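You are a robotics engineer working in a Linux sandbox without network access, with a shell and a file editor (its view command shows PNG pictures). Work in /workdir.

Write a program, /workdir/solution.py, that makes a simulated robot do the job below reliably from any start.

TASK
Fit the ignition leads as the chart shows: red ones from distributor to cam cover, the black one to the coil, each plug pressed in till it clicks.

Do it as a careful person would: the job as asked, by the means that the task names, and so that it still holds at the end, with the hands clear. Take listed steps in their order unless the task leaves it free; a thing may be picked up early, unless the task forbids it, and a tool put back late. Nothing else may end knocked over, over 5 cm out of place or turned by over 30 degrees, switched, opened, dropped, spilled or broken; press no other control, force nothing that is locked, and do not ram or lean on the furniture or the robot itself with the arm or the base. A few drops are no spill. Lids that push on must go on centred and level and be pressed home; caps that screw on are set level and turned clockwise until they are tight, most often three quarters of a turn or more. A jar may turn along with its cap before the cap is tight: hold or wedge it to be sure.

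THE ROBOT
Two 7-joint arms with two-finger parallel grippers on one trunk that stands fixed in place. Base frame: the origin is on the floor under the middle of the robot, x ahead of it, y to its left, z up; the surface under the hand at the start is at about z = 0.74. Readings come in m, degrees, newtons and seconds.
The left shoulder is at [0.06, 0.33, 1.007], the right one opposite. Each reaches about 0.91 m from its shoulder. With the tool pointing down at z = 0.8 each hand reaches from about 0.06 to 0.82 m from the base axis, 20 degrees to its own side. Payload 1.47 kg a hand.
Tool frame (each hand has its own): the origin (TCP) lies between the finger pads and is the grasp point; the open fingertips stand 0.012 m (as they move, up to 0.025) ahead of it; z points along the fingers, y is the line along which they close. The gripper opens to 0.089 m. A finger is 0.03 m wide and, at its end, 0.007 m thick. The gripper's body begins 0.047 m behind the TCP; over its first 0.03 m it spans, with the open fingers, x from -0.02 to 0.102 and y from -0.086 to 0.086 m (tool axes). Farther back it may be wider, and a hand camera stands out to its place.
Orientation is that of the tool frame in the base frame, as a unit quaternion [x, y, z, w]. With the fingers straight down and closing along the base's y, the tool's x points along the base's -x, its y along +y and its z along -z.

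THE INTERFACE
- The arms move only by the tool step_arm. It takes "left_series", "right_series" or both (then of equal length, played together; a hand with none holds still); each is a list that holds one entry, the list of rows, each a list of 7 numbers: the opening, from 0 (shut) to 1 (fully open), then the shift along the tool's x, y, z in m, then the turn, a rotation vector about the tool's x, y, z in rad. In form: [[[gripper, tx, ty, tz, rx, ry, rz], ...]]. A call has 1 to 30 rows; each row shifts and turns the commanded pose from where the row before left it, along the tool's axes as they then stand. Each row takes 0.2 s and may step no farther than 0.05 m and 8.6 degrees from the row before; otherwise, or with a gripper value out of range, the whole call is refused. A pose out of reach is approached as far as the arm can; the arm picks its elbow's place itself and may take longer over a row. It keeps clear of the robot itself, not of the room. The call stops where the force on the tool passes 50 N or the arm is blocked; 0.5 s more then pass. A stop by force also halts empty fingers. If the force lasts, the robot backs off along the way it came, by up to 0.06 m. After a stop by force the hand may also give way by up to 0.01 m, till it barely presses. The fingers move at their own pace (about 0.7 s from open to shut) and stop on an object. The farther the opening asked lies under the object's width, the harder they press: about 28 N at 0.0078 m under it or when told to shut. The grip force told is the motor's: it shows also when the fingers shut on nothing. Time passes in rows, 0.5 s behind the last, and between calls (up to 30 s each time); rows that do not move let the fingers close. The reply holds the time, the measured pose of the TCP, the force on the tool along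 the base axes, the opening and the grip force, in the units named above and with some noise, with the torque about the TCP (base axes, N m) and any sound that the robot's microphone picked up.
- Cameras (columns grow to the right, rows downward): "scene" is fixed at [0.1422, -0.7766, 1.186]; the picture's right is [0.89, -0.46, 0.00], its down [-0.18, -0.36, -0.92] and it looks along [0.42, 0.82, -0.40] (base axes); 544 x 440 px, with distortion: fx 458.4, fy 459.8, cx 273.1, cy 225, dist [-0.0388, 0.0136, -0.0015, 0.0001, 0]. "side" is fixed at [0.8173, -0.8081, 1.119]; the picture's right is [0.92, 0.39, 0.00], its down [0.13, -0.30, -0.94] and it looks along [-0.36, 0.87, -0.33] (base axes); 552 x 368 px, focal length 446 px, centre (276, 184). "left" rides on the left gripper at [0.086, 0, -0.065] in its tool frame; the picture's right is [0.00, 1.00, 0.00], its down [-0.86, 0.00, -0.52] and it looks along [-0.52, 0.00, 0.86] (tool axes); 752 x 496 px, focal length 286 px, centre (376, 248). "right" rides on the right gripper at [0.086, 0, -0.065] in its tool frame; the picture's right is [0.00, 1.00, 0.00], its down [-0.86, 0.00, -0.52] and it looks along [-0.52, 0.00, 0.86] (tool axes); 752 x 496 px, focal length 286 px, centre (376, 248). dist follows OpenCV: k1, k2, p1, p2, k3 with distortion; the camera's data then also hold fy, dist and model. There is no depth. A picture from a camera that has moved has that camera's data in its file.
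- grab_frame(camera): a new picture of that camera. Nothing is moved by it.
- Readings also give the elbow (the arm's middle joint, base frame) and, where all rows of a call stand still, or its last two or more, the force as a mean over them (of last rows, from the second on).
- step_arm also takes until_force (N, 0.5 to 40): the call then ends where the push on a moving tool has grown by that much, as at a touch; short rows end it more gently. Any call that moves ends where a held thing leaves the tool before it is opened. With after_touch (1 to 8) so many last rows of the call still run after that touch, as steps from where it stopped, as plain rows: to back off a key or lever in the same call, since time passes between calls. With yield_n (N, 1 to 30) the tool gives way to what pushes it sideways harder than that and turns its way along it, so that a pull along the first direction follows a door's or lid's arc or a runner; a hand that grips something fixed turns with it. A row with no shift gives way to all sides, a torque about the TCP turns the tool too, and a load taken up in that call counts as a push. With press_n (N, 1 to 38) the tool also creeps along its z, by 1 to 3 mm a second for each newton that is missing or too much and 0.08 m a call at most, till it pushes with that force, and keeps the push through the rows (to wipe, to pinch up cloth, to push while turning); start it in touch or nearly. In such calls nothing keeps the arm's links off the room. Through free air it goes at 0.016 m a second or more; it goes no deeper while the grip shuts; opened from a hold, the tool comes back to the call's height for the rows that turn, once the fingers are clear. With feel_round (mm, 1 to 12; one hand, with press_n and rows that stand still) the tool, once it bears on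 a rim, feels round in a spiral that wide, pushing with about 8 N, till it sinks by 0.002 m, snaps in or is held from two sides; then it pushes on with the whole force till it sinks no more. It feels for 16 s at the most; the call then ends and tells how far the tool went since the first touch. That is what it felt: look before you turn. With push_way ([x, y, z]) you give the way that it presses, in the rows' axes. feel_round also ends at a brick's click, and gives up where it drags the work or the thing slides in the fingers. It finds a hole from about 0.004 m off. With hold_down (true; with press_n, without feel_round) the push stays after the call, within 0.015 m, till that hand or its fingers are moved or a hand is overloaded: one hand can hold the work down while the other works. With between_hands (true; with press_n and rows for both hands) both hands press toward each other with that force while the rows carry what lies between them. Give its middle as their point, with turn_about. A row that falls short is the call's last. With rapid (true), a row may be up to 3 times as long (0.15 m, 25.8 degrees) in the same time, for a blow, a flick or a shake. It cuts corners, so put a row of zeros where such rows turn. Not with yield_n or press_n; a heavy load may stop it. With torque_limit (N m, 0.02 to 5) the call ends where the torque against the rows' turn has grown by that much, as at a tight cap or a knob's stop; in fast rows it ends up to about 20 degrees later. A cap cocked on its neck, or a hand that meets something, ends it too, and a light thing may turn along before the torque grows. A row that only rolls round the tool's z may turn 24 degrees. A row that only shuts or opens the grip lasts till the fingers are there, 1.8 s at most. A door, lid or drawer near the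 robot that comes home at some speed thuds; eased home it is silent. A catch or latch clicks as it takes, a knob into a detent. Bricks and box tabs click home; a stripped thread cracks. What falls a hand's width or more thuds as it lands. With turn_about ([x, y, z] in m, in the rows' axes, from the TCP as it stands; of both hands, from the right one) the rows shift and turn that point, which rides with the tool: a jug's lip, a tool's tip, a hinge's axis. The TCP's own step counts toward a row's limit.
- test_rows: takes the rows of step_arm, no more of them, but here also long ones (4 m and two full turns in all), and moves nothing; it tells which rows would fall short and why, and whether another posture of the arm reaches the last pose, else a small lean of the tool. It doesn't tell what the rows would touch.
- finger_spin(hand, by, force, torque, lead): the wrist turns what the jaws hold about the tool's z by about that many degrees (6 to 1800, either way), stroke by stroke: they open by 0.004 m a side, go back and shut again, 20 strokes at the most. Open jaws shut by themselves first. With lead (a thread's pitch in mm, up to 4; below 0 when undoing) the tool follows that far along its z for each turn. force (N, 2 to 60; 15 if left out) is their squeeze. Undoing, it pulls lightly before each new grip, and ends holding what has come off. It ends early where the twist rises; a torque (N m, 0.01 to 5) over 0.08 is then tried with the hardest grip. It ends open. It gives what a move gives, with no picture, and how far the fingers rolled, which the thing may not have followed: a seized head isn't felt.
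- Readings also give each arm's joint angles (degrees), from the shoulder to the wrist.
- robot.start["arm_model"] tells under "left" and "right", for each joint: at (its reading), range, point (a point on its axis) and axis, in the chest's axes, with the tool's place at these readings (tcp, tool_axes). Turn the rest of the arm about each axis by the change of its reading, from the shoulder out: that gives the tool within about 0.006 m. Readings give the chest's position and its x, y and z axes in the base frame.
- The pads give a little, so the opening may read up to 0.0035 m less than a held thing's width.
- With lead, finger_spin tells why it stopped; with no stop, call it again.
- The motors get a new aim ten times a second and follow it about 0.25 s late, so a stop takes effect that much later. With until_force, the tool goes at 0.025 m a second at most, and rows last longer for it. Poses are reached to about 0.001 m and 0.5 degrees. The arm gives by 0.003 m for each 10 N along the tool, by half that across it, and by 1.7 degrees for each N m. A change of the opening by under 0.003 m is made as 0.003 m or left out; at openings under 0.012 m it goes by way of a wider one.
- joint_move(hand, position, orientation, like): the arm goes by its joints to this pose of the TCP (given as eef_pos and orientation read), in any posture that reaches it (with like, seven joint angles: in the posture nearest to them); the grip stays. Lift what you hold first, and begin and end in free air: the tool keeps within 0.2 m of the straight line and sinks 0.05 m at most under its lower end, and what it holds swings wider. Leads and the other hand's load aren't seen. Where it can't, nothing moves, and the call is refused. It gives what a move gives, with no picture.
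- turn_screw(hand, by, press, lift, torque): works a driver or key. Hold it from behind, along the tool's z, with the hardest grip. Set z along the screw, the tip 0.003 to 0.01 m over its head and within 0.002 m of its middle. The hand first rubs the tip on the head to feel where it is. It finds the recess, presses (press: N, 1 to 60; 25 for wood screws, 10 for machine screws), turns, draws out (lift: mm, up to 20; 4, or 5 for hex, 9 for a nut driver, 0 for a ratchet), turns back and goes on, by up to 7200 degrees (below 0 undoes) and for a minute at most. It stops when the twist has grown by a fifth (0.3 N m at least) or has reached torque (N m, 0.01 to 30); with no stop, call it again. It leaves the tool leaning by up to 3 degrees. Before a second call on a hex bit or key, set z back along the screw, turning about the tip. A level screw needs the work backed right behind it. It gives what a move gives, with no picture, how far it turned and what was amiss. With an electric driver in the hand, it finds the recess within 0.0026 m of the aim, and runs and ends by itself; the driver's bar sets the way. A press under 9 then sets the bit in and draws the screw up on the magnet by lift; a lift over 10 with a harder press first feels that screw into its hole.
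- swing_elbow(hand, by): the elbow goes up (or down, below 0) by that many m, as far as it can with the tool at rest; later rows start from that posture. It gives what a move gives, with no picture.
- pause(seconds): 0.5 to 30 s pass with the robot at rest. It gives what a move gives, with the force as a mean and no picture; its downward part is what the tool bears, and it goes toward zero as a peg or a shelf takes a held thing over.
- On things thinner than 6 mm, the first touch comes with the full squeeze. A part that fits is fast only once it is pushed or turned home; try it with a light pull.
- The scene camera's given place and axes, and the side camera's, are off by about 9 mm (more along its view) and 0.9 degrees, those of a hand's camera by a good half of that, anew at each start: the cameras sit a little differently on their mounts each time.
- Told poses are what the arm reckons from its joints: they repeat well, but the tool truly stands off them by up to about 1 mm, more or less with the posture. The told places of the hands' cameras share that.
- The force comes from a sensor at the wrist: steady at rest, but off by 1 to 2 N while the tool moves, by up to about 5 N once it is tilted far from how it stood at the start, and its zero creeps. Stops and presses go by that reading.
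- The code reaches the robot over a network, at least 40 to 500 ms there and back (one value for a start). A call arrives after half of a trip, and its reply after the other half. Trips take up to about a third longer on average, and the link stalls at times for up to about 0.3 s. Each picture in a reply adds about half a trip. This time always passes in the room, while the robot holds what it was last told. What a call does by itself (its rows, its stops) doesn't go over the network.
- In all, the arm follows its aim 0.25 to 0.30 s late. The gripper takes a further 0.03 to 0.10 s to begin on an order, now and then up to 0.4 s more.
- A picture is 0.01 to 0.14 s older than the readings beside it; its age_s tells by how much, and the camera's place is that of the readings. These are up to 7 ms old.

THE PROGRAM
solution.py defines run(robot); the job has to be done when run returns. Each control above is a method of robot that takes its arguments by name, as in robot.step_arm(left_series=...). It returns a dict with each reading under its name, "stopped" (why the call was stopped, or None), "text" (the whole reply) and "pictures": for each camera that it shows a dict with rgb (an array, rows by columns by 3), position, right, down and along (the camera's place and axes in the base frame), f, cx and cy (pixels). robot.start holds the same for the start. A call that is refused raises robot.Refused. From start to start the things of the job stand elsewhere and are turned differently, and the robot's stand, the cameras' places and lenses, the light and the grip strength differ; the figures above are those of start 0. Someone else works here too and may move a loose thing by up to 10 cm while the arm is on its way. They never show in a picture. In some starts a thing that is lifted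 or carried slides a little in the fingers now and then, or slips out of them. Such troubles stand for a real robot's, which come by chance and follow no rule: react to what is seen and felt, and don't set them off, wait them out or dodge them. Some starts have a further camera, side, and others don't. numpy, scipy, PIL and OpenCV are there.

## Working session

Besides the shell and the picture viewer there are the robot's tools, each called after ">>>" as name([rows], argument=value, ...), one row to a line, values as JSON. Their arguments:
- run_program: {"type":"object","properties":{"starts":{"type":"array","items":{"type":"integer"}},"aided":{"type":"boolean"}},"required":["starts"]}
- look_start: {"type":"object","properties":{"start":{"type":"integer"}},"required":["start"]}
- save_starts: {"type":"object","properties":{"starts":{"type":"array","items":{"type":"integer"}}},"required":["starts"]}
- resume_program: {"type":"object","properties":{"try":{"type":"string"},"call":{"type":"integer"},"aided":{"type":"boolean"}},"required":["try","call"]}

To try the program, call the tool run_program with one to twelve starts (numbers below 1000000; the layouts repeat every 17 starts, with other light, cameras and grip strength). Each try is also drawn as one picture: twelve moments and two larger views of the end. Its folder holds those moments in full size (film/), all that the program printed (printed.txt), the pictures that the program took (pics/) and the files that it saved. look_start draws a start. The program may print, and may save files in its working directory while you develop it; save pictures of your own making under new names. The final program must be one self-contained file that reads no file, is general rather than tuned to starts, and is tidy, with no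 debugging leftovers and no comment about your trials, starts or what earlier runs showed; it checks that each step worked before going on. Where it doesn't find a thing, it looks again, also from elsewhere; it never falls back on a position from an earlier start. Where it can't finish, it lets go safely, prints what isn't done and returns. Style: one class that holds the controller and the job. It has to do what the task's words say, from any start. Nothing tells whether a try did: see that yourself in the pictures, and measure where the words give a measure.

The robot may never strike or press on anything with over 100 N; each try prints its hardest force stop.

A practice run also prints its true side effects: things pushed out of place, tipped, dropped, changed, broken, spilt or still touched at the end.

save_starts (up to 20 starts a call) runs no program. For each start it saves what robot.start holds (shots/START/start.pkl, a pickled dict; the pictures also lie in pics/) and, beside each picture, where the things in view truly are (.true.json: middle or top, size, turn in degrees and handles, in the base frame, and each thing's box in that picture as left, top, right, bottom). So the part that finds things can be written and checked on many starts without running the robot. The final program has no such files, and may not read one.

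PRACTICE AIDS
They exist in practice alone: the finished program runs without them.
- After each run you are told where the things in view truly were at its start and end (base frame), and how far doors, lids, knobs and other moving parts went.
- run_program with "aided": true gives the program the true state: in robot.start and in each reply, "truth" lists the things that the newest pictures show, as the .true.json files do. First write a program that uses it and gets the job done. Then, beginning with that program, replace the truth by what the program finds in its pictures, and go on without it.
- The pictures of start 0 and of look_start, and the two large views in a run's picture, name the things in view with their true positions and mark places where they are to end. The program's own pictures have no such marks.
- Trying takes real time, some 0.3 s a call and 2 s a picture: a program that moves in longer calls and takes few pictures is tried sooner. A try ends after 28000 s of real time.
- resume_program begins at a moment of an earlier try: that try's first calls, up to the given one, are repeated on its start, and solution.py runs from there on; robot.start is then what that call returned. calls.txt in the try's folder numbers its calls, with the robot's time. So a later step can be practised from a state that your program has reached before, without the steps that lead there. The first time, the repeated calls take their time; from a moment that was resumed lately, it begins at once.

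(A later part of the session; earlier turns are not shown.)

```bash
cd /workdir; cat src/40_leads.py src/50_drag.py
```

```text
    # ------------------------------------------------------------------ seeing the leads

    def bench_grid(self, z, step):
        """Points over the part of the bench on which leads can lie."""
        row = self.sockets["C"][0]
        return plane_grid((row - 0.105, row + 0.48), (-1.15, self.sockets["S1"][1] + 0.19), z, step)

    def free_sight(self, view):
        """Mask of the pixels that show neither the hand's own fingers nor a fixture."""
        free = np.ones(view.rgb.shape[:2], np.uint8)
        tool = view.told[1] @ CAMERA_AXES.T
        origin, inner = view.told[0] - tool @ CAMERA_PLACE, view.opening / 2
        tip = FINGER_TIP - 1.6 * view.opening ** 2 + 0.0015
        outlines = ([(inner - 0.0015, tip), (inner + 0.008, tip), (inner + 0.016, 0.008), (inner + 0.018, -0.016), (inner - 0.0015, -0.016)],
                    [(inner, -0.01), (inner + 0.021, -0.01), (0.062 + 0.37 * view.opening, -0.046), (0.012, -0.046)])
        hulls = [origin + np.array([(x, side * y, z) for y, z in outline for x in (-0.016, 0.016)]) @ tool.T
                 for outline in outlines for side in (-1, 1)]
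        boxes, posts = self.fixtures()
        hulls += [middle + np.array(list(itertools.product((-1, 1), repeat=3))) * half for middle, half in boxes]
        for top, radius in posts:
            ring = top + heading(np.arange(0, 360, 20)) * (radius + 0.001)
            hulls.append(np.vstack([ring, ring - UP * (top[2] - BENCH)]))
        for hull in hulls:
            if ((hull - view.place) @ view.axes[:, 2] > 0.01).any():
                pixels = np.clip(project(view, hull), -20000, 20000).round().astype(np.int32)
                cv2.fillConvexPoly(free, cv2.convexHull(pixels), 0)
        return cv2.erode(free, np.ones((3, 3), np.uint8)).astype(np.float32)

    def tints(self, view):
        """How much each pixel looks like red rubber, black rubber, brass or white card, judged against the wood of the bench."""
        if not hasattr(view, "tints"):
            red, green, blue = cv2.GaussianBlur(view.rgb, (0, 0), 0.7).transpose(2, 0, 1) + 6
            redness, yellowness = (red - green) / (red + green), (green - blue) / (green + blue)
            free = self.free_sight(view)
            wood = sample(view, np.dstack([redness, yellowness, free]), self.bench_grid(BENCH, 0.008)).reshape(-1, 3)
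            wood = wood[(wood[:, 2] > 0.99) & (wood[:, 1] > 0.04) & (wood[:, 0] < 0.2)]
            if len(wood) > 200:
                self.wood[view.hand] = np.median(wood[:, :2], axis=0)
            wood_red, wood_yellow = self.wood[view.hand]
            reach = int(np.clip(0.028 * view.f / (view.place[2] - BENCH), 21, 81)) | 1
            shade = red / cv2.morphologyEx(red, cv2.MORPH_CLOSE, np.ones((reach, reach), np.uint8))
            warmth = (redness + yellowness) / (wood_red + wood_yellow)
            tints = {"red": (redness - wood_red - 0.12) / 0.2,
                     "black": np.minimum((0.85 - shade) / 0.28, np.minimum((0.95 - warmth) / 0.45, (warmth + 1.3) / 0.4)),
                     "brass": np.minimum((yellowness - wood_yellow - 0.03) / 0.12, (wood_red + 0.24 - redness) / 0.1),
                     "card": np.minimum((0.85 - warmth) / 0.35, (shade - 0.55) / 0.2)}
            view.tints = {name: np.clip(tint, 0, 1).astype(np.float32) for name, tint in tints.items()}
            view.free = free
        return view.tints

    def find_plugs(self, view, near=None):
        """The plugs that lie on the bench in a view, or within 0.15 m of a place, the clearest first."""
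        tints, grid = self.tints(view), self.bench_grid(BENCH + BOOT_RADIUS, 0.002)
        parts = ([(t, r) for t in (-3, -8, -13, -18, -23) for r in (-5, 0, 5)] + [(-29, -3), (-29, 3), (-34, 0), (-42, 0)],
                 [(t, r) for t in (4, 7, 10) for r in (-2, 0, 2)],
                 [(t, r) for t in (3.5, 8) for r in (-6.5, 6.5)],
                 [(t, r) for t in (-4, -12, -20) for r in (-11.5, 11.5)] + [(-40, -9), (-40, 9)])
        axes = heading(np.arange(0, 360, 6))
        offsets = [0.001 * np.einsum("pk,kad->apd", np.array(part) + (13, 0), np.stack([axes, np.cross(UP, axes)])) for part in parts]
        plugs = []
        for colour in ("red", "black"):
            tint = tints[colour] * view.free
            thick = cv2.blur(sample(view, tint, grid), (5, 5)) > 0.72
            if near is not None:
                thick &= np.linalg.norm(grid - near, axis=-1) < 0.15
            middles = grid[thick]
            if not len(middles):
                continue
            boot, pin, front, flank = (sample(view, tint, middles[:, None, None] + offset).mean(-1) for offset in offsets)
            brass, shown = (sample(view, image, middles[:, None, None] + offsets[1]).mean(-1) for image in (tints["brass"], view.free))
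            scores = (boot - pin - 0.5 * front - 0.5 * flank + 0.5 * np.minimum(brass, 0.6)) * (shown > 0.9) * (brass > 0.15)
            while scores.max() > 0.88:
                i, j = np.unravel_index(scores.argmax(), scores.shape)
                plugs.append(Record(colour=colour, shoulder=middles[i] + 0.013 * axes[j], axis=axes[j], score=scores[i, j]))
                scores[np.linalg.norm(middles - middles[i], axis=1) < 0.014] = 0
        return sorted(plugs, key=lambda plug: -plug.score)

    @staticmethod
    def plug_outline(view, rays, shoulder, axis):
        """How far each ray passes outside the boot and outside the pin (in pixels), and where along the axis it passes."""
        offset, across = view.place - shoulder, np.cross(rays, axis)
        sin = np.maximum(np.linalg.norm(across, axis=1), 0.05)
        cos = rays @ axis
        beside = np.abs(across @ offset) / sin
        along = (offset @ axis - cos * (rays @ offset)) / sin ** 2

        def cylinder(radius, start, end):
            bulge = np.abs(cos) * np.sqrt(np.maximum(radius ** 2 - beside ** 2, 0))
            return np.maximum(beside - radius, np.maximum(start - along, along - end) * sin - bulge)

        radius = np.interp(-along, (BOOT_STRAIGHT, BOOT_LENGTH), (BOOT_RADIUS, BOOT_END_RADIUS))
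        scale = view.f / abs(offset @ view.axes[:, 2])
        return cylinder(radius, -1.0, 0.0) * scale, cylinder(PIN_RADIUS, 0.0, PIN_LENGTH - 0.0005) * scale, along

    def fit_plug(self, views, plug, lying):
        """The plug with its pose fitted to its outline in the views; lying says how surely it lies flat (m)."""
        shoulder, axis = plug.shoulder, plug.axis
        for margin in (7.0, 4.0):
            data = []
            for view in views:
                tints = self.tints(view)
                middle = project(view, shoulder - 0.01 * axis).round().astype(int)
                reach = int(0.035 * view.f / np.linalg.norm(view.place - shoulder)) + 10
                rows, columns = np.nonzero(view.free[max(middle[1] - reach, 0):max(middle[1] + reach, 0),
                                                     max(middle[0] - reach, 0):max(middle[0] + reach, 0)])
                rows, columns = rows + max(middle[1] - reach, 0), columns + max(middle[0] - reach, 0)
                rays = unit(np.column_stack([(np.column_stack([columns, rows]) - view.centre) / view.f, np.ones(len(rows))])) @ view.axes.T
                boot, pin, along = self.plug_outline(view, rays, shoulder, axis)
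                keep = (np.minimum(boot, pin) < margin) & (along > 0.003 - BOOT_LENGTH)
                data.append((view, rays[keep], tints[plug.colour][rows, columns][keep], tints["brass"][rows, columns][keep]))
            tilts = np.linalg.svd(axis[None])[2][1:]

            def pose(x, shoulder=shoulder, axis=axis, tilts=tilts):
                return shoulder + x[:3] * 0.001, unit(axis + x[3:] @ tilts * 0.03)

            def residuals(x):
                at, way = pose(x)
                parts = [np.array([at[2] - BENCH - BOOT_RADIUS, way[2] * 0.03]) / lying, x * 0.03]
                for view, rays, rubber, brass in data:
                    boot, pin = (1 / (1 + np.exp(np.clip(gap / (margin / 7), -30, 30))) for gap in self.plug_outline(view, rays, at, way)[:2])
                    if (view.place - at) @ way > 0:
                        boot = boot * (1 - pin)
                    else:
                        pin = pin * (1 - boot)
                    parts += [boot - rubber, 0.4 * (pin - brass)]
                return np.concatenate(parts)

            fit = least_squares(residuals, np.zeros(5), max_nfev=25)
            shoulder, axis = pose(fit.x)
        count = sum(len(rays) for _, rays, _, _ in data)
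        return Record(colour=plug.colour, shoulder=shoulder, axis=axis, score=plug.score,
                      misfit=2 * fit.cost / count if count > 150 else 1.0)

    def find_chart(self, views):
        """Place the chart by the straight front edge of its foot, where the wood ends and the card begins."""
        row, best = self.sockets["C"][0], (0.3, None)
        for angle in np.arange(-30, 31, 1.5):
            back, along = heading(angle), heading(angle + 90)
            grid = plane_grid((0.14, 0.5), (-0.5, 0.5), 0.0, 0.004)
            grid = grid[..., :1] * back + grid[..., 1:2] * along + (row, 0, BENCH + 0.002)
            card = sum(sample(view, self.tints(view)["card"] * view.free, grid) for view in views)
            shown = sum(sample(view, view.free, grid) for view in views)
            card = cv2.blur(np.where(shown > 0.9, card / np.maximum(shown, 0.9), np.float32(0.0)), (1, 4))
            edge = np.where(shown[4:] > 0.9, np.minimum(card[4:] - card[:-4], card[4:] - 0.3), np.float32(0.15))
            edge = cv2.blur(edge, (int(CHART_WIDTH / 0.004), 1))
            i, j = np.unravel_index(edge.argmax(), edge.shape)
            if edge[i, j] > best[0]:
                best = edge[i, j], Record(middle=grid[i + 2, j], facing=-back)
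        if best[1] is not None:
            self.chart = best[1]

    # ------------------------------------------------------------------ gripping and dragging on the bench

    @staticmethod
    def finger_points(opening):
        """Points in the tool frame that fill the space that the fingers' ends sweep as they shut."""
        beside = np.arange(0.002, opening / 2 + 0.0101, 0.002)
        return np.array(list(itertools.product(np.linspace(-0.017, 0.017, 9), np.r_[beside, -beside], (0.008, 0.016, FINGER_TIP))))

    def clutter(self, views, plug, place, axes, opening):
        """Share of the fingers' way that other leads lie in."""
        points = place + self.finger_points(opening) @ axes.T
        points = points[points[:, 2] < BENCH + 0.013]
        points[:, 2] = BENCH + 0.005
        points = points[np.abs((points - plug.shoulder) @ unit(np.cross(UP, plug.axis))) > BOOT_RADIUS + 0.004]
        worst = 0.0
        for view in views:
            tints = self.tints(view)
            worst = max(worst, np.mean(sample(view, np.maximum(tints["red"], tints["black"]) * view.free, points) > 0.7))
        return worst

    def plan_drag_grip(self, hand, plug, views, goal=None):
        """The best grip for moving a lead by that plug; with goal, one that also serves there."""
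        options, level = [], unit(plug.axis * (1, 1, 0))
        for slant, yaw, roll, flip, behind in itertools.product((40, 20, 0, 55), (0, -20, 20, -40, 40), (0, -10, 10, -20, 20), (1, -1), (0.014, 0.022)):
            cost = abs(slant - 40) / 60 + (yaw / 30) ** 2 + abs(roll) / 12 + (flip < 0) * 0.8 + (behind > 0.02) * 0.2
            options.append((cost, slant, yaw, roll, flip, behind))
        best = None
        for cost, slant, yaw, roll, flip, behind in sorted(options):
            if best is not None and cost > best.cost:
                break
            way = flip * turn(UP * np.radians(yaw)) @ level
            axes = turn(way * np.radians(roll)) @ grip_axes(way, UP, slant)
            opening = 2 * BOOT_RADIUS + 0.011 + 0.0004 * abs(yaw)
            place = plug.shoulder - behind * level - way * 0.009 * slant / 55
            place -= np.cross(UP, way) * (axes[:, 2] @ np.cross(UP, way)) * 0.02
            place[2] = BENCH - (self.hand_shape(opening)[:8, :3] @ axes[2]).min()
            joints = self.usable(hand, place, axes, opening, 0.005)
            if joints is None:
                continue
            cost += 12 * self.clutter(views, plug, place, axes, opening) + 25 * self.arch_touch(hand, joints)
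            grip = Record(place=place, axes=axes, opening=opening, cost=cost)
            if (best is None or cost < best.cost) and self.usable(hand, place + 0.05 * UP, axes, opening + 0.01, 0.004) is not None:
                if goal is None or self.usable(hand, *self.carried(grip, plug, *goal), opening, 0.01) is not None:
                    best = grip
        return best

    @staticmethod
    def carried(grip, plug, shoulder, axis, lift=0.0):
        """Tool pose at which that grip has moved the plug over the bench to a new place and direction."""
        spin = turn(UP * (np.arctan2(axis[1], axis[0]) - np.arctan2(plug.axis[1], plug.axis[0])))
        place = np.r_[shoulder[:2], plug.shoulder[2] + lift] + spin @ (grip.place - plug.shoulder)
        return place, spin @ grip.axes

    def take(self, hand, plug, views, plan):
        """Go to a plug, look at it again from close by and shut the fingers on it. Returns plug and grip, or None."""
        grip = plan(plug, views)
        for _ in range(3):
            if grip is None:
                return None
            self.set_opening(hand, grip.opening + 0.01)
            if not self.travel(hand, grip.place + 0.05 * UP, grip.axes):
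                return None
            view = self.picture(hand)
            seen = self.find_again(view, plug)
            if seen is None:
                return None
            views = [view] + (views if np.linalg.norm(seen.shoulder - plug.shoulder) < 0.008 else [])
            plug, last, grip = seen, grip, plan(seen, views)
            if grip is not None and np.linalg.norm(grip.place - last.place) < 0.012 and np.trace(grip.axes.T @ last.axes) > 2.8:
                break
        else:
            return None
        self.opening[hand] = grip.opening
        self.settle(hand, grip.place + 0.016 * UP, grip.axes)
        self.shift(hand, -0.02 * UP, step=0.003, until_force=3.5)
        if self.pose(hand)[0][2] < grip.place[2] + 0.004:
            self.follow(hand, [(self.pose(hand)[0] + 0.0008 * UP, grip.axes)])
            if self.set_opening(hand, 0.0) > 0.004:
                grip.place = self.pose(hand)[0]
                return plug, grip
        self.let_go(hand, grip.opening)
        return None

    def find_again(self, view, plug):
        """The same plug in a closer view, or None."""
        alike = [other for other in self.find_plugs(view, plug.shoulder) if other.colour == plug.colour and other.axis @ plug.axis > 0.5]
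        if not alike:
            return None
        return self.fit_plug([view], min(alike, key=lambda other: np.linalg.norm(other.shoulder - plug.shoulder)), 0.0001)

    def let_go(self, hand, opening):
        self.set_opening(hand, opening)
        self.shift(hand, 0.05 * UP)

    def holding(self, hand):
        return self.state[hand + "_opening"] > 0.004

    def drag(self, hand, plug, views, route, must_arrive=False):
        """Pull a lead by a plug along a route of (place, direction), as far as the arm can follow. True if it moved."""
        taken = self.take(hand, plug, views, lambda seen, sights: self.plan_drag_grip(hand, seen, sights, route[-1] if must_arrive else None))
        if taken is None:
            return False
        plug, grip = taken
        poses, joints = [(grip.place + DRAG_HEIGHT * UP, grip.axes)], self.joints(hand)
        steps = []
        for pose in (self.carried(grip, plug, *stop, DRAG_HEIGHT) for stop in route):
            steps += self.between((steps or poses)[-1], pose, 0.025, 6)
        for place, axes in steps:
            place = self.pushed_clear(place, axes, grip.opening)
            joints = None if place is None else self.inverse(hand, place, axes, joints)
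            if joints is None or self.arm_clearance(hand, joints) < 0:
                break
            poses.append((place, axes))
        self.follow(hand, poses, step=0.045, angle=8)
        self.shift(hand, (0.003 - DRAG_HEIGHT) * UP, step=0.006, until_force=4)
        self.let_go(hand, grip.opening + 0.004)
        return len(poses) > 2

    def pushed_clear(self, place, axes, opening):
        """The place, shifted across the lane as little as keeps the hand clear of the room, or None."""
        for aside in (0, 0.01, -0.01, 0.02, -0.02, 0.03, -0.03, 0.045, -0.045):
            if self.hand_clearance(place + (aside, 0, 0), axes, opening) > 0.007:
                return place + (aside, 0, 0)
        return None
```

```bash
cd /workdir; cat src/60_insert.py
```

```text
    # ------------------------------------------------------------------ holding and fitting plugs

    def plan_fit_grip(self, hand, plug):
        """A slanted grip on the boot of a lying plug that leaves the pin and the boot's front free.

        The black lead is too short for both hands to lean over it, so the hand for the coil stands nearly upright.
        """
        level = unit(plug.axis * (1, 1, 0))
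        for slant in (20,) if (hand, plug.colour) == ("right", "black") else (57, 52, 47):
            axes = grip_axes(level, UP, slant)
            corners = np.array([(-FINGER_HALF_WIDTH, 0, FINGER_TIP), (FINGER_HALF_WIDTH, 0, FINGER_TIP)]) @ axes.T
            place = plug.shoulder - level * (corners[1] @ level + 0.0012)
            place[2] = BENCH - corners[0, 2]
            if all(self.usable(hand, place + UP * up, axes, 0.036, 0.008) is not None for up in (0, 0.05)):
                return Record(place=place, axes=axes, opening=0.03, slant=slant)
        return None

    def pick_up(self, hand, plug, views):
        """Grip a plug so that it can be fitted, and note how it sits in the hand. True if it is held."""
        taken = self.take(hand, plug, views, lambda seen, _: self.plan_fit_grip(hand, seen))
        if taken is None:
            return False
        plug, grip = taken
        if abs(self.state[hand + "_opening"] - 2 * BOOT_RADIUS) > 0.0025:
            self.let_go(hand, grip.opening)
            return False
        shoulder = np.r_[plug.shoulder[:2], BENCH + BOOT_RADIUS]
        self.held[hand] = Record(colour=plug.colour, shoulder=grip.axes.T @ (shoulder - grip.place) * (1, 0, 1), slant=grip.slant,
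                                 lay=(shoulder, np.degrees(np.arctan2(plug.axis[1], plug.axis[0]))))
        self.tag = "gripped"
        self.picture(hand)
        self.tag = ""
        return True

    def holding_pose(self, hand, shoulder, way, pitch):
        """Tool pose that has the held plug's shoulder at a place and its pin pitched down from a heading (degrees)."""
        sin, cos = np.sin(np.radians(pitch)), np.cos(np.radians(pitch))
        axes = grip_axes(heading(way) * cos - UP * sin, heading(way) * sin + UP * cos, self.held[hand].slant)
        return shoulder - axes @ self.held[hand].shoulder, axes

    def carry(self, stops):
        """Take the held plugs through stops, each (shoulder, heading, pitch) per hand. True if none was lost."""
        poses = [{hand: self.holding_pose(hand, *stop[hand]) for hand in stop if hand in self.held} for stop in stops]
        arrived = self.play(poses, step=0.025, angle=6)
        return arrived and all(self.holding(hand) for hand in self.held)

    def plan_carry(self, colour, ends):
        """Stops that stand both plugs up, so that the cord rises into an arch, and bring them over their sockets."""
        cord = LEAD_LENGTH[colour] - 2 * BOOT_LENGTH
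        over = {hand: self.sockets[name] + (PIN_LENGTH + HOVER) * UP for hand, name in ends.items()}
        start = np.mean([self.held[hand].lay[0] for hand in ends], axis=0)
        end = np.mean(list(over.values()), axis=0) + (0.11, 0, 0)
        stops = []
        for share, height, turned, pitch in ((0.1, 0.05, 0.0, 45), (0.6, 0.11, 0.3, 62), (1.0, 0.15, 0.75, 75)):
            ways = {hand: 90 * SIDE[hand] * (1 - turned) + self.hand_way(hand, name) * turned for hand, name in ends.items()}
            bend = np.arccos(np.cos(np.radians(pitch)) * np.mean(np.abs(np.sin(np.radians(list(ways.values()))))))
            span = 0.96 * cord * np.sin(bend) / bend + 2 * BOOT_LENGTH * np.cos(bend)
            middle = np.r_[(start + (end - start) * share)[:2], BENCH + height]
            stops.append({hand: (middle + (0, SIDE[hand] * span / 2, 0), ways[hand], pitch) for hand in ends})
        for behind, pitch in ((0.07, 82), (0.0, 90)):
            stops.append({hand: (over[hand] + (behind, 0, 0), self.hand_way(hand, name), pitch) for hand, name in ends.items()})
        return stops

    @staticmethod
    def hand_way(hand, name):
        """Heading from a socket to the hand that fills it: behind the row, and a little to the hand's own side."""
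        return {"coil": -45, "C": 30}.get(name, 15 * SIDE[hand])

    def seat(self, hand, name):
        """Press the plug that hangs over the named socket home. True if it clicked."""
        self.tag = "over"
        view, socket = self.picture(hand), self.sockets[name]
        self.tag = ""
        pixel = self.sight_sockets(view, self.sockets, 0.005).get(name)
        if pixel is not None:
            ray = view.axes @ np.r_[(pixel - view.centre) / view.f, 1]
            socket = view.place + ray * (socket[2] - view.place[2]) / ray[2]
        self.log("seat", name, (socket - self.sockets[name]) * 1000)
        return self.insert(hand, *self.holding_pose(hand, socket + PIN_LENGTH * UP, self.hand_way(hand, name), 90))

    def withdraw(self, ends):
        """Let go of the fitted plugs and draw both hands back from under the arch."""
        self.opening.update({hand: 0.024 for hand in ends})
        self.play([{hand: self.aim[hand] for hand in ends}])
        self.held.clear()
        stops = [{hand: (self.aim[hand][0] + heading(self.hand_way(hand, name)) * out + UP * up, self.aim[hand][1])
                  for hand, name in ends.items()} for out, up in ((0.012, 0.012), (0.07, 0.03), (0.1, 0.05))]
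        self.play(stops, step=0.02)

    def insert(self, hand, level, axes):
        """Try for the hole round the pose at which the pin's tip is at its rim. True once the plug has clicked home."""
        for ahead, aside in ((0, 0), (2.6, 0), (-2.6, 0), (0, 2.2), (0, -2.2), (5, 0), (-5, 0), (2.6, 2.4), (-2.6, 2.4),
                             (2.6, -2.4), (-2.6, -2.4)):
            self.settle(hand, level + 0.001 * np.array([ahead, aside, 4]), axes)
            self.follow(hand, [self.aim[hand]] * 3)
            self.log("probe", ahead, aside)
            if self.press_home(hand, level[2]):
                return True
            self.follow(hand, [(np.r_[self.pose(hand)[0][:2], level[2] + 0.006], axes)], step=0.006)
        return False

    def press_home(self, hand, level):
        """Press down in short steps, yielding to side loads, till the click and a firm seat; ends early on the rim."""
        clicks, idle = self.clicks, self.force(hand)
        self.shift(hand, -0.006 * UP, step=0.003)
        for _ in range(28):
            load, depth = self.force(hand) - idle, level - self.pose(hand)[0][2]
            self.log("  press", round(depth * 1000, 1), load, self.clicks - clicks)
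            if load[2] > (11 if depth < 0.005 else 16 if self.clicks > clicks else 36) or depth > PIN_LENGTH + 0.007:
                break
            self.shift(hand, np.r_[np.clip(0.0002 * load[:2], -0.001, 0.001), -0.0015])
        self.follow(hand, [(self.pose(hand)[0] + 0.0005 * UP, self.aim[hand][1])])
        return self.clicks > clicks
```

```bash
cd /workdir; cat src/70_job.py; cat dev/wrap.py dev/m_a.py
```

```text
    # ------------------------------------------------------------------ sorting the leads on the bench

    def lane(self, y):
        """A place on the line behind the row along which a lead is laid out before it is fitted."""
        row = self.sockets["C"][0]
        return np.array([min(row + 0.18, max(row + 0.15, 0.6)), y, BENCH + BOOT_RADIUS])

    def plugs_in(self, views):
        """The loose plugs in the views, each once and as the nearest view shows it."""
        plugs = []
        for view in views:
            for plug in self.find_plugs(view):
                plug.views, plug.range = [view], np.linalg.norm(plug.shoulder - view.place)
                plugs.append(plug)
        single = []
        for plug in sorted(plugs, key=lambda plug: plug.range):
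            if all(other.views[0] is plug.views[0] or np.linalg.norm(other.shoulder - plug.shoulder) > 0.015 for other in single):
                single.append(plug)
        return single

    def scan(self, spots=()):
        """The loose plugs that both hands see from their rests, and the right one from further spots (from the row, y)."""
        for hand in SIDE:
            self.rest(hand)
        views = [self.picture(hand) for hand in SIDE]
        self.find_chart(views)
        views += [self.look_down("right", self.sockets["C"][0] + x, y, 0.34) for x, y in spots]
        plugs = self.plugs_in([view for view in views if view is not None])
        self.log("scan", [(plug.colour[0], *plug.shoulder[:2].round(3).tolist(), round(float(np.degrees(np.arctan2(plug.axis[1], plug.axis[0]))))) for plug in plugs])
        return plugs

    def best_drag(self, options):
        """The (hand, plug) that is easiest to grip, of options (hand, plug, extra cost), or None."""
        grips = [(self.plan_drag_grip(hand, plug, plug.views), hand, plug, extra) for hand, plug, extra in options]
        self.log("options", [(hand, plug.shoulder[:2].round(3).tolist(), grip and round(float(grip.cost), 1)) for grip, hand, plug, _ in grips])
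        costs = [(grip.cost + extra, hand, plug) for grip, hand, plug, extra in grips if grip is not None]
        return min(costs, key=lambda cost: cost[0])[1:] if costs else None

    def park(self, plug):
        """Pull a lead by its right plug out of the lane, and lay it beside the others on the free bench to the right."""
        row = self.sockets["C"][0]
        gate = np.array([np.clip(plug.shoulder[0], row + 0.1, row + 0.2), min(plug.shoulder[1], self.sockets["coil"][1]) - 0.15, 0])
        end = np.array([max(row - 0.07, 0.27) + 0.04 * (self.parked % 5), YARD_END, 0])
        route = [(gate, heading(-90)), ((gate + 3 * end) / 4 - (0.02, 0, 0), heading(-85)), (end, heading(-80))]
        self.parked += self.drag("right", plug, plug.views, route)

    def advance(self, hand, plug, y):
        """Pull a lead by its left plug along the lane, up to y."""
        entry = np.clip(plug.shoulder[1] + 0.08, self.sockets["coil"][1] - 0.1, y)
        self.drag(hand, plug, plug.views, [(self.lane(entry), heading(85)), (self.lane(y), heading(90))], must_arrive=hand == "left")

    def lay_out(self, colour):
        """Get one lead of that colour to lie straight and alone in the lane; returns its left plug."""
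        goal = self.sockets["C"][1] + (0.44 if colour == "red" else 0.31)
        handover, spots = self.sockets["C"][1] + 0.17, ()
        for _ in range(30):
            plugs = self.scan(spots)
            inside = [plug for plug in plugs if plug.shoulder[1] > LANE_END]
            heads = [plug for plug in plugs if plug.axis[1] > 0.2]
            head = max((plug for plug in heads if plug.colour == colour), key=lambda plug: plug.shoulder[1], default=None)
            tail = self.mate(head, plugs) if head else None
            strays = [plug for plug in inside if plug is not head and plug is not tail]
            if strays:
                tails = [plug for plug in plugs if plug.axis[1] <= 0.2 and plug.shoulder[1] > YARD_END + 0.25]
                choice = self.best_drag([("right", plug, 12 * plug.shoulder[0] - 3 * (plug.colour != colour)) for plug in tails])
                if choice is not None:
                    self.park(choice[1])
                else:
                    choice = self.best_drag([(hand, plug, 0) for plug in inside for hand in SIDE if plug.axis[1] > 0.2])
                    if choice is not None:
                        self.advance(*choice, min(choice[1].shoulder[1] + 0.2, goal + 0.05))
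            elif head is None or head.shoulder[1] < handover - 0.06:
                choice = self.best_drag([("right", plug, -12 * plug.shoulder[0] - 100 * (plug.shoulder[1] > LANE_END))
                                         for plug in heads if plug.colour == colour])
                if choice is not None:
                    self.advance(*choice, handover)
            elif head.shoulder[1] < goal - 0.04 or self.plan_fit_grip("left", head) is None:
                choice = "left"
                self.advance("left", head, goal)
            elif tail is not None and self.plan_fit_grip("right", tail) is None:
                choice = "right"
                self.drag("right", tail, tail.views, [(self.lane(head.shoulder[1] - LEAD_LENGTH[colour] + 0.005), heading(-90))])
            else:
                return head
            spots = ((0.03, -0.65), (0.12, -0.2)) if choice is None else ()
        raise GiveUp(f"no {colour} lead could be laid out")

    @staticmethod
    def mate(head, plugs):
        """The plug at the other end of a lead that lies about straight, or None."""
        def misfit(plug):
            return abs(np.linalg.norm(head.shoulder - plug.shoulder) - LEAD_LENGTH[head.colour] + 0.01)

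        tails = [plug for plug in plugs if plug.colour == head.colour and plug.axis[1] < 0 and misfit(plug) < 0.05]
        return min(tails, key=misfit, default=None)

    # ------------------------------------------------------------------ the job

    def take_both_ends(self, colour):
        """Grip the laid-out lead with the left hand, tilt that out of the way, and grip the other end with the right."""
        head = self.lay_out(colour)
        if not self.pick_up("left", head, head.views):
            return False
        head.shoulder, way = self.held["left"].lay
        if not self.carry([{"left": (head.shoulder + 0.02 * UP, way, 0)}, {"left": (head.shoulder + 0.035 * UP, 90, 45)}]):
            return False
        tail = self.mate(head, self.plugs_in([self.picture("right")]))
        if tail is None or not self.pick_up("right", tail, tail.views):
            return False
        shoulder, way = self.held["right"].lay
        return self.carry([{"right": (shoulder + (0, 0.008, 0.02), way, 0)}])

    def fit_lead(self, colour, ends):
        assert self.take_both_ends(colour)
        self.film("both")
        self.save("both" + ends["left"])
        stops = self.plan_carry(colour, ends)
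        assert self.carry(stops)
        self.film("over")
        for hand, name in ends.items():
            assert self.seat(hand, name)
        self.withdraw(ends)
        self.fitted.append((colour, ends))
        for hand in SIDE:
            self.rest(hand)
        self.film("done")
        self.save(ends["left"])


# ======================= development only =======================
import pickle, time, os, sys, traceback
np.set_printoptions(precision=4, suppress=True, linewidth=220)
_log = []
def print(*a):
    if not _log: _log.append(open('log.txt', 'w', buffering=1))
    _log[0].write(' '.join(map(str, a)) + '\n')
class Proxy:
    def __init__(s, r, F):
        s.r = r; s.F = F; s.start = r.start; s.Refused = r.Refused; s.n = 0
    def __getattr__(s, k):
        f = getattr(s.r, k)
        def g(**a):
            s.n += 1
            try:
                out = f(**a)
            except s.r.Refused as e:
                print('   REFUSED', k, e); raise
            if 'truth' in out: s.F.truth = out['truth']
            if k != 'grab_frame':
                extra = [l for l in out['text'].split('\n') if not l.startswith(('left', 'right', 'chest', 'time'))]
                if 'as much as was asked' in str(out['stopped']): pass
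                elif out['stopped'] or extra: print(f'   [{s.n} t={out["time"]}] {k}', out['stopped'], extra)
            return out
        return g
class Dev(LeadFitter):
    def __init__(s, robot):
        s.truth = robot.start.get('truth'); s.npic = 0; s.tag = ''
        found = None
        if robot.start['time'] > 0:
            import glob
            for p in sorted(glob.glob('/workdir/runs/*/ckpt_*.pkl')):
                d = pickle.load(open(p, 'rb'))
                if abs(d.get('time', -9) - robot.start['time']) < 0.11 and all(np.linalg.norm(d['at'][h] - robot.start[h + '_eef_pos']) < 0.001 for h in SIDE): found = p
            found = found or RESUME
            s.arm_model = lambda hand: None
        LeadFitter.__init__(s, Proxy(robot, s))
        s.stage = ''
        if found:
            del s.arm_model
            s.load(found); s.stage = found.split('ckpt_')[1][:-4]; print('resumed', found)
    def log(s, *a): print(f'[{s.robot.n} t={s.state["time"]:.0f}]', *a)
    def picture(s, hand):
        v = LeadFitter.picture(s, hand); s.npic += 1
        d = dict(vars(v)); d['rgb'] = v.rgb.astype(np.uint8); d['truth'] = s.truth; d['tag'] = s.tag
        d['pose'] = s.pose(hand); d['held'] = s.held.get(hand); d['caller'] = [f.name for f in traceback.extract_stack()[-6:-1]]
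        pickle.dump(d, open(f'view_{s.npic:03d}.pkl', 'wb'))
        cv2.imwrite(f'view_{s.npic:03d}.png', d['rgb'][..., ::-1])
        v.number = s.npic; s.log('pic', s.npic, hand, s.tag)
        return v
    def shot(s, cam, name):
        cv2.imwrite(f'{name}_{cam}.png', s.robot.grab_frame(camera=cam)['pictures'][cam]['rgb'][..., ::-1])
    def film(s, name):
        s.nfilm = getattr(s, 'nfilm', 0) + 1
        for cam in FILM:
            try: s.shot(cam, f'f{s.nfilm:02d}_{name}')
            except s.robot.Refused: pass
    def calibrate(s, hand, views):
        t = time.time(); seen = LeadFitter.calibrate(s, hand, views)
        s.log('calib', hand, len(views), s.camera_error[hand] * 1000, len(seen), 'cpu', round(time.time() - t, 1))
        return seen
    def travel(s, hand, place, axes):
        ok = LeadFitter.travel(s, hand, place, axes)
        if not ok or VERBOSE: s.log('travel', hand, place, ok, np.degrees(s.joints(hand)).round(0), ((s.pose(hand)[0] - place) * 1000).round(1))
        return ok
    def save(s, name):
        d = {k: v for k, v in vars(s).items() if k not in ('robot', 'state')}; d['calls'] = s.robot.n; d['time'] = s.state['time']; d['at'] = {h: s.pose(h)[0] for h in SIDE}
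        pickle.dump(d, open(f'ckpt_{name}.pkl', 'wb')); s.log('CHECKPOINT', name, 'calls', s.robot.n)
    def load(s, path):
        d = pickle.load(open(path, 'rb')); s.robot.n = d.pop('calls'); vars(s).update(d)
    def take(s, hand, plug, views, plan):
        r = LeadFitter.take(s, hand, plug, views, plan)
        s.log('take', hand, plug.colour, plug.shoulder, r and (r[0].shoulder, r[0].axis, round(getattr(r[0], 'misfit', 0), 3), r[1].place, round(getattr(r[1], 'cost', 0), 2)), 'opening', s.state[hand + '_opening'])
        return r
    def let_go(s, hand, opening):
        s.log('let go', hand, s.pose(hand)[0], 'opening', s.state[hand + '_opening'])
        LeadFitter.let_go(s, hand, opening)
VERBOSE = False
RESUME = None
FILM = ('side',)
def run(robot):
    F = Dev(robot)
    try:
        if not F.stage:
            F.survey(); F.save('survey')
        for lead in LEADS[len(F.fitted):]:
            F.fit_lead(*lead)
        print('ALL DONE')
    except Exception:
        print(traceback.format_exc())
```

```bash
cd /workdir; ls runs; cat dev/lib.py dev/t12.py dev/mont.py; ls runs/014_start0 | head -80; grep -v "pic \|press" runs/014_start0/log.txt | cut -c1-260 | tail -60
```

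```text
002_start0
003_start0
004_start0
005_start0
006_start0
007_start0
008_start0
009_start0
010_start0
010_start1
010_start10
010_start13
010_start14
010_start16
010_start2
010_start3
010_start5
010_start6
010_start8
010_start9
011_start0
011_start10
011_start14
011_start5
012_start10
013_start10
014_start0
014_start10
014_start13
014_start14
014_start3
014_start5
import glob,pickle,time,json,sys,os
exec(''.join(open(f).read() for f in sorted(glob.glob('/workdir/src/[0-8]*.py'))))
np.set_printoptions(precision=4,suppress=True,linewidth=220)
sys.path.insert(0,'/workdir'); from mont import mont
def fitter(s,run=None,ck='survey'):
    st=pickle.load(open(f'/workdir/shots/{s%17}/start.pkl','rb')); F=LeadFitter(Record(start=st))
    p=f'/workdir/runs/{run}_start{s}/ckpt_{ck}.pkl'
    if run and os.path.exists(p): vars(F).update(pickle.load(open(p,'rb')))
    return F
def view(F,run,s,n):
    v=Record(**pickle.load(open(f'/workdir/runs/{run}_start{s}/view_{n:03d}.pkl','rb'))); v.rgb=v.rgb.astype(np.float32); v.number=n
    return F.correct_view(v,F.camera_error[v.hand])
def views(F,run,s):
    return [view(F,run,s,int(p[-7:-4])) for p in sorted(glob.glob(f'/workdir/runs/{run}_start{s}/view_*.pkl'))]
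def bgr(v): return np.ascontiguousarray(v.rgb[...,::-1].astype(np.uint8))
def true_plugs(things):
    out=[]
    leads=[t for t in things if 'lead' in t['name']]
    ends=[np.array(c) for l in leads for c in l['corners']]
    for t in things:
        if 'plug' in t['name']:
            c=np.array(t['centre']); e=min(ends,key=lambda e:np.linalg.norm(e-c)) if ends else c+1
            a=unit(c-e) if np.linalg.norm(c-e)<0.035 else None
            out.append(Record(colour=t['name'].split()[0],centre=c,axis=a,shoulder=None if a is None else c+a*0.011,raw=t))
    return out
def start_truth(s):
    th=[]
    for f in glob.glob(f'/workdir/shots/{s%17}/pics/*.true.json'):
        for t in json.load(open(f))['things']:
            if not any(t['name']==u['name'] and t['centre']==u['centre'] for u in th): th.append(t)
    return th
exec(open('/workdir/dev/lib.py').read())
run,s=sys.argv[1],int(sys.argv[2])
ck=sorted(glob.glob(f'/workdir/runs/{run}_start{s}/ckpt_*.pkl'))[0]
F=fitter(s); vars(F).update(pickle.load(open(ck,'rb')))
ims=[]
for v in views(F,run,s):
    if v.tag in('gripped','over') and v.held is not None:
        place,axes=v.pose; h=v.held
        ax=np.array([np.cos(np.radians(h.slant)),0,np.sin(np.radians(h.slant))])
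        exp=place+axes@(h.shoulder-0.011*ax)
        cs=[np.array(t['centre']) for t in v.truth if 'plug' in t['name']]
        c=min(cs,key=lambda c:np.linalg.norm(c-exp))
        print(v.number,v.hand,v.tag,'true-exp mm',((c-exp)*1000).round(1))
        if v.tag=='over':
            im=bgr(v); im=cv2.resize(im,None,fx=3,fy=3,interpolation=cv2.INTER_CUBIC)
            pts=[place+axes@(h.shoulder+k*ax) for k in (0,0.014)]+list(F.sockets.values())
            for p in project(v,pts): cv2.circle(im,tuple(((p+0.5)*3-0.5).round().astype(int)),2,(0,255,0),-1)
            ims.append(im[300:1050,828:1428])
mont(ims,'/workdir/v/a.png',4,0.75)
import sys,cv2,numpy as np
def mont(files,out,cols=2,scale=1.0,labels=None):
    ims=[]
    for i,f in enumerate(files):
        im=cv2.imread(f) if isinstance(f,str) else f.copy()
        if scale!=1: im=cv2.resize(im,None,fx=scale,fy=scale,interpolation=cv2.INTER_AREA if scale<1 else cv2.INTER_CUBIC)
        l=labels[i] if labels else (f[-34:] if isinstance(f,str) else str(i))
        cv2.putText(im,l,(4,14),0,0.45,(0,255,0),1)
        ims.append(im)
    h=max(i.shape[0] for i in ims);w=max(i.shape[1] for i in ims)
    rows=(len(ims)+cols-1)//cols
    M=np.zeros((rows*h,cols*w,3),np.uint8)
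    for i,im in enumerate(ims):
        M[(i//cols)*h:(i//cols)*h+im.shape[0],(i%cols)*w:(i%cols)*w+im.shape[1]]=im
    cv2.imwrite(out,M)
if __name__=='__main__':
    mont(sys.argv[4:],sys.argv[1],int(sys.argv[2]),float(sys.argv[3]))
calls.txt
ckpt_S1.pkl
ckpt_S2.pkl
ckpt_bothC.pkl
ckpt_bothS1.pkl
ckpt_bothS2.pkl
ckpt_survey.pkl
f01_both_side.png
f02_over_side.png
f03_done_side.png
f04_both_side.png
f05_over_side.png
f06_done_side.png
f07_both_side.png
f08_over_side.png
film
film.png
log.txt
pics
printed.txt
solution.py
view_001.pkl
view_001.png
view_002.pkl
view_002.png
view_003.pkl
view_003.png
view_004.pkl
view_004.png
view_005.pkl
view_005.png
view_006.pkl
view_006.png
view_007.pkl
view_007.png
view_008.pkl
view_008.png
view_009.pkl
view_009.png
view_010.pkl
view_010.png
view_011.pkl
view_011.png
view_012.pkl
view_012.png
view_013.pkl
view_013.png
view_014.pkl
view_014.png
view_015.pkl
view_015.png
view_016.pkl
view_016.png
view_017.pkl
view_017.png
view_018.pkl
view_018.png
view_019.pkl
view_019.png
view_020.pkl
view_020.png
view_021.pkl
view_021.png
view_022.pkl
view_022.png
view_023.pkl
view_023.png
view_024.pkl
view_024.png
view_025.pkl
view_025.png
view_026.pkl
view_026.png
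view_027.pkl
view_027.png
view_028.pkl
view_028.png
view_029.pkl
view_029.png
view_030.pkl
   [135 t=228.1] step_arm None ['heard: snap']
[140 t=232] seat S1 [-0.3966  0.1146  0.    ]
[145 t=239] probe 0 0
   [156 t=250.1] step_arm None ['heard: snap']
[166 t=263] CHECKPOINT S1 calls 166
[168 t=263] scan [('r', 0.61, -0.477, 84), ('r', 0.462, -0.455, 84), ('r', 0.564, -0.786, -66), ('b', 0.37, -0.722, 72)]
[168 t=263] options [('right', [0.61, -0.477], 0.0), ('right', [0.462, -0.455], 0.0)]
[178 t=279] take right red [ 0.6098 -0.4771  0.748 ] (array([ 0.6101, -0.4776,  0.748 ]), array([ 0.0714,  0.9974, -0.0005]), np.float64(0.009), array([ 0.6089, -0.4981,  0.7692]), 0.0) opening 0.0164
[180 t=286] let go right [0.6012 0.0458 0.7705] opening 0.0164
[186 t=294] scan [('r', 0.578, -0.567, -90), ('r', 0.557, -0.562, 48), ('r', 0.462, -0.455, 84), ('r', 0.6, 0.065, 90)]
[193 t=307] take left red [0.6004 0.065  0.748 ] (array([0.6012, 0.0654, 0.748 ]), array([ 0.0131,  0.9999, -0.0007]), np.float64(0.007), array([0.6008, 0.0515, 0.7665]), np.float64(1.63)) opening 0.0164
[195 t=312] let go left [0.5994 0.3222 0.7696] opening 0.0164
[201 t=318] scan [('r', 0.598, 0.337, 90), ('r', 0.582, -0.291, -90), ('r', 0.559, -0.562, 48), ('r', 0.462, -0.455, 84), ('b', 0.372, -0.72, 66)]
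[208 t=331] take left red [0.5984 0.337  0.748 ] (array([0.5985, 0.3367, 0.748 ]), array([ 0.0097,  1.    , -0.0004]), np.float64(0.012), array([0.5981, 0.3065, 0.7673]), 0) opening 0.0164
[220 t=349] take right red [ 0.5844 -0.261   0.748 ] (array([ 0.5828, -0.2619,  0.748 ]), array([-0.0328, -0.9995, -0.0005]), np.float64(0.008), array([ 0.5837, -0.2325,  0.766 ]), 0) opening 0.0164
[223 t=350] CHECKPOINT bothS2 calls 223
[226 t=357] seat T2 [-0.6478  0.3402  0.    ]
[229 t=362] probe 0 0
   [241 t=374.3] step_arm None ['heard: snap']
[245 t=377] seat S2 [-0.4195 -0.2789  0.    ]
[249 t=383] probe 0 0
   [261 t=395.3] step_arm None ['heard: snap']
[271 t=409] CHECKPOINT S2 calls 271
[273 t=409] scan [('r', 0.559, -0.562, 48), ('r', 0.462, -0.455, 84)]
[273 t=409] options []
[277 t=414] scan [('b', 0.371, -0.715, 78), ('r', 0.562, -0.563, 42), ('r', 0.462, -0.455, 84)]
[277 t=414] options [('right', [0.371, -0.715], 0.1)]
[284 t=425] take right black [ 0.3711 -0.7153  0.748 ] (array([ 0.3704, -0.7154,  0.748 ]), array([0.1651, 0.9863, 0.0001]), np.float64(0.012), array([ 0.3677, -0.7355,  0.7692]), np.float64(0.1)) opening 0.0164
[287 t=437] let go right [0.5991 0.0447 0.7729] opening 0.0164
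[293 t=444] scan [('b', 0.58, -0.301, -102), ('r', 0.559, -0.55, 48), ('r', 0.46, -0.437, 90), ('b', 0.598, 0.061, 90)]
[301 t=457] take left black [0.5984 0.061  0.748 ] (array([0.5996, 0.063 , 0.748 ]), array([0.0236, 0.9997, 0.0003]), np.float64(0.011), array([0.5991, 0.0454, 0.7698]), np.float64(1.65)) opening 0.0164
[303 t=462] let go left [0.599  0.1876 0.7728] opening 0.0164
[309 t=469] scan [('b', 0.598, 0.205, 90), ('r', 0.56, -0.551, 42), ('r', 0.46, -0.437, 90), ('b', 0.585, -0.157, -96)]
[319 t=485] take left black [0.5984 0.205  0.748 ] (array([0.5989, 0.2059, 0.748 ]), array([ 0.0147,  0.9999, -0.0002]), np.float64(0.022), array([0.5979, 0.1767, 0.7677]), 0) opening 0.0164
[329 t=500] take right black [ 0.5884 -0.127   0.748 ] (array([ 0.5877, -0.1297,  0.748 ]), array([-0.063 , -0.998 , -0.0021]), np.float64(0.06), array([ 0.5893, -0.1063,  0.769 ]), 0) opening 0.0164
[332 t=502] CHECKPOINT bothC calls 332
[335 t=508] seat C [ 0.6051 -1.9576  0.    ]
[340 t=515] probe 0 0
   [352 t=527.3] step_arm None ['heard: snap']
[357 t=531] seat coil [0. 0. 0.]
[362 t=538] probe 0 0
[373 t=550] probe 2.6 0
[384 t=562] probe -2.6 0
[392 t=571] probe 0 2.2
[401 t=581] probe 0 -2.2
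[410 t=592] probe 5 0
[421 t=604] probe -5 0
[432 t=616] probe 2.6 2.4
[441 t=626] probe -2.6 2.4
[451 t=637] probe 2.6 -2.4
[471 t=658] probe -2.6 -2.4
Traceback (most recent call last):
  File "solution.py", line 1239, in run
    F.fit_lead(*lead)
    ~~~~~~~~~~^^^^^^^
  File "solution.py", line 1144, in fit_lead
    assert self.seat(hand, name)
           ~~~~~~~~~^^^^^^^^^^^^
AssertionError
```

```bash
cd /workdir; python3 mont.py v/a.png 2 1.3 runs/014_start0/f06_done_side.png runs/014_start0/f07_both_side.png runs/014_start0/f08_over_side.png start0/pics/000_side.png; grep "pic .*gripped\|pic .* over" runs/014_start0/log.txt
```

```text
[102 t=184] pic 26 left gripped
[115 t=203] pic 29 right gripped
[120 t=211] pic 30 right over
[140 t=232] pic 31 left over
[209 t=331] pic 41 left gripped
[221 t=349] pic 44 right gripped
[226 t=357] pic 45 right over
[245 t=377] pic 46 left over
[320 t=485] pic 59 left gripped
[330 t=500] pic 62 right gripped
[335 t=508] pic 63 left over
[357 t=531] pic 64 right over
```

View /workdir/v/a.png

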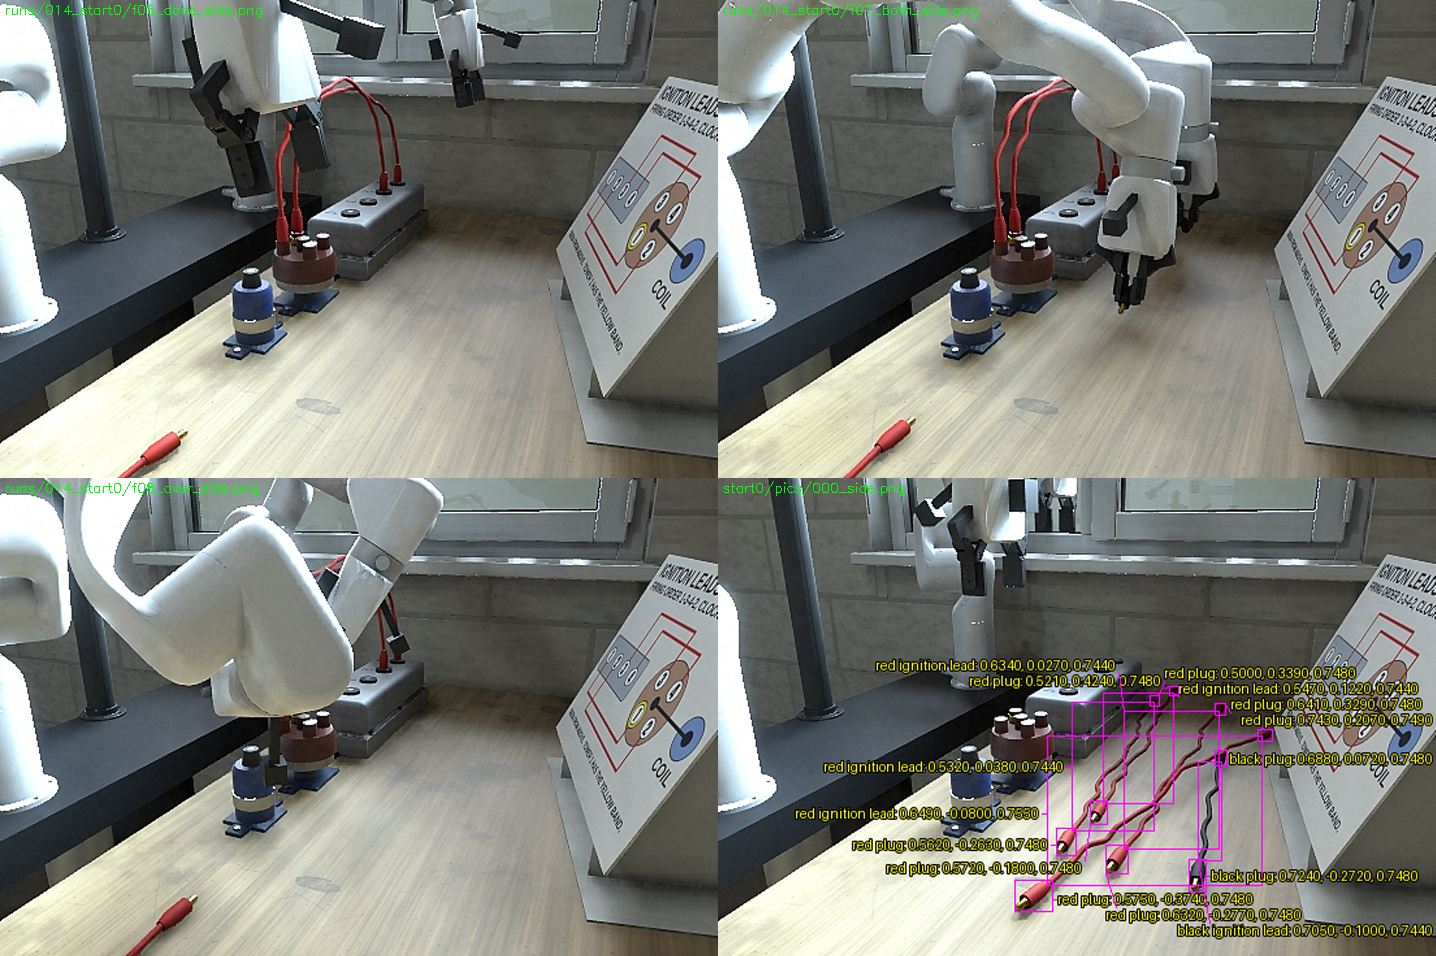

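```bash
cd /workdir; for s in 0 3 5 10 13 14; do echo start $s; python3 dev/t12.py 014 $s 2>&1 | cut -c1-100; done
```

```text
start 0
26 left gripped true-exp mm [ 0.   0.4 -0.1]
29 right gripped true-exp mm [-0.1  0.2  0. ]
30 right over true-exp mm [-0.  -0.3  0.1]
31 left over true-exp mm [-0.4 -0.1 -1.2]
41 left gripped true-exp mm [-0.2  0.2 -0.1]
44 right gripped true-exp mm [ 0.9  0.  -0.1]
45 right over true-exp mm [-0.3  0.1  0.6]
46 left over true-exp mm [0.3 0.4 0.1]
59 left gripped true-exp mm [-0.1  1.1  0. ]
62 right gripped true-exp mm [ 0.4 -0.1  4. ]
63 left over true-exp mm [ 0.6  1.  -0.9]
64 right over true-exp mm [ 3.1 -3.1 -0.4]
start 3
44 left gripped true-exp mm [ 0.2 -0.8  1. ]
47 right gripped true-exp mm [0.1 1.3 1.9]
48 right over true-exp mm [ 0.9 -0.5  1. ]
49 left over true-exp mm [1.  0.4 0.9]
62 left gripped true-exp mm [-0.3 -0.9 -0. ]
65 right gripped true-exp mm [0.2 1.2 0. ]
66 right over true-exp mm [ 0.6 -0.1  1.2]
67 left over true-exp mm [-0.1  0.5  1.2]
86 left gripped true-exp mm [-0.4  0.  -0. ]
89 right gripped true-exp mm [-0.4  0.3  4. ]
90 left over true-exp mm [ 0.4 -0.1  1. ]
91 right over true-exp mm [ 3.1 -3.1  0.5]
start 5
33 left gripped true-exp mm [-0.4  0.2 -0. ]
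36 right gripped true-exp mm [ 0.4  1.  -0.1]
37 right over true-exp mm [0.  0.7 1.6]
38 left over true-exp mm [1.1 0.6 0.2]
48 left gripped true-exp mm [-0.6  1.4  0.1]
51 right gripped true-exp mm [0.  1.4 0.1]
52 right over true-exp mm [0.7 0.3 1. ]
53 left over true-exp mm [0.8 0.3 0.1]
99 left gripped true-exp mm [0.1 1.3 0. ]
102 right gripped true-exp mm [0.3 0.3 4. ]
103 left over true-exp mm [ 1.1  1.  -0.7]
104 right over true-exp mm [ 2.9 -2.2  0.6]
start 10
32 left gripped true-exp mm [0.5 0.6 0. ]
35 right gripped true-exp mm [-0.   0.8  0. ]
36 right over true-exp mm [-0.3  0.1 -0.1]
37 left over true-exp mm [ 0.1  0.2 -1. ]
47 left gripped true-exp mm [0.4 0.4 0.1]
50 right gripped true-exp mm [0.3 0.3 0. ]
51 right over true-exp mm [ 0.1 -0.3  0.1]
52 left over true-exp mm [-0.1 -0.2 -1.6]
68 left gripped true-exp mm [ 0.1  1.1 -0. ]
71 right gripped true-exp mm [-0.3  0.9  4. ]
72 left over true-exp mm [-0.4 -0.5 -0.8]
73 right over true-exp mm [ 2.5 -2.5  1.4]
start 13
29 left gripped true-exp mm [ 0.3 -0.3 -0. ]
32 right gripped true-exp mm [-0.1  1.9 -0. ]
33 right over true-exp mm [0.7 0.2 0.9]
34 left over true-exp mm [0.3 0.1 0.1]
start 14
94 left gripped true-exp mm [ 0.2 -0.   0.9]
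97 right gripped true-exp mm [-0.2  2.   2. ]
98 right over true-exp mm [1.3 0.7 0.8]
99 left over true-exp mm [1.1 0.3 0.2]
136 left gripped true-exp mm [ 0.7 -0.9  0. ]
139 right gripped true-exp mm [ 0.3  2.3 -0. ]
140 right over true-exp mm [1.1 0.4 1.6]
141 left over true-exp mm [0.3 0.5 0.5]
154 left gripped true-exp mm [ 0.2  0.4 -0. ]
157 right gripped true-exp mm [-0.7  1.5  4. ]
158 left over true-exp mm [ 0.7 -0.7 -0. ]
159 right over true-exp mm [ 3.  -3.3  0.2]
```

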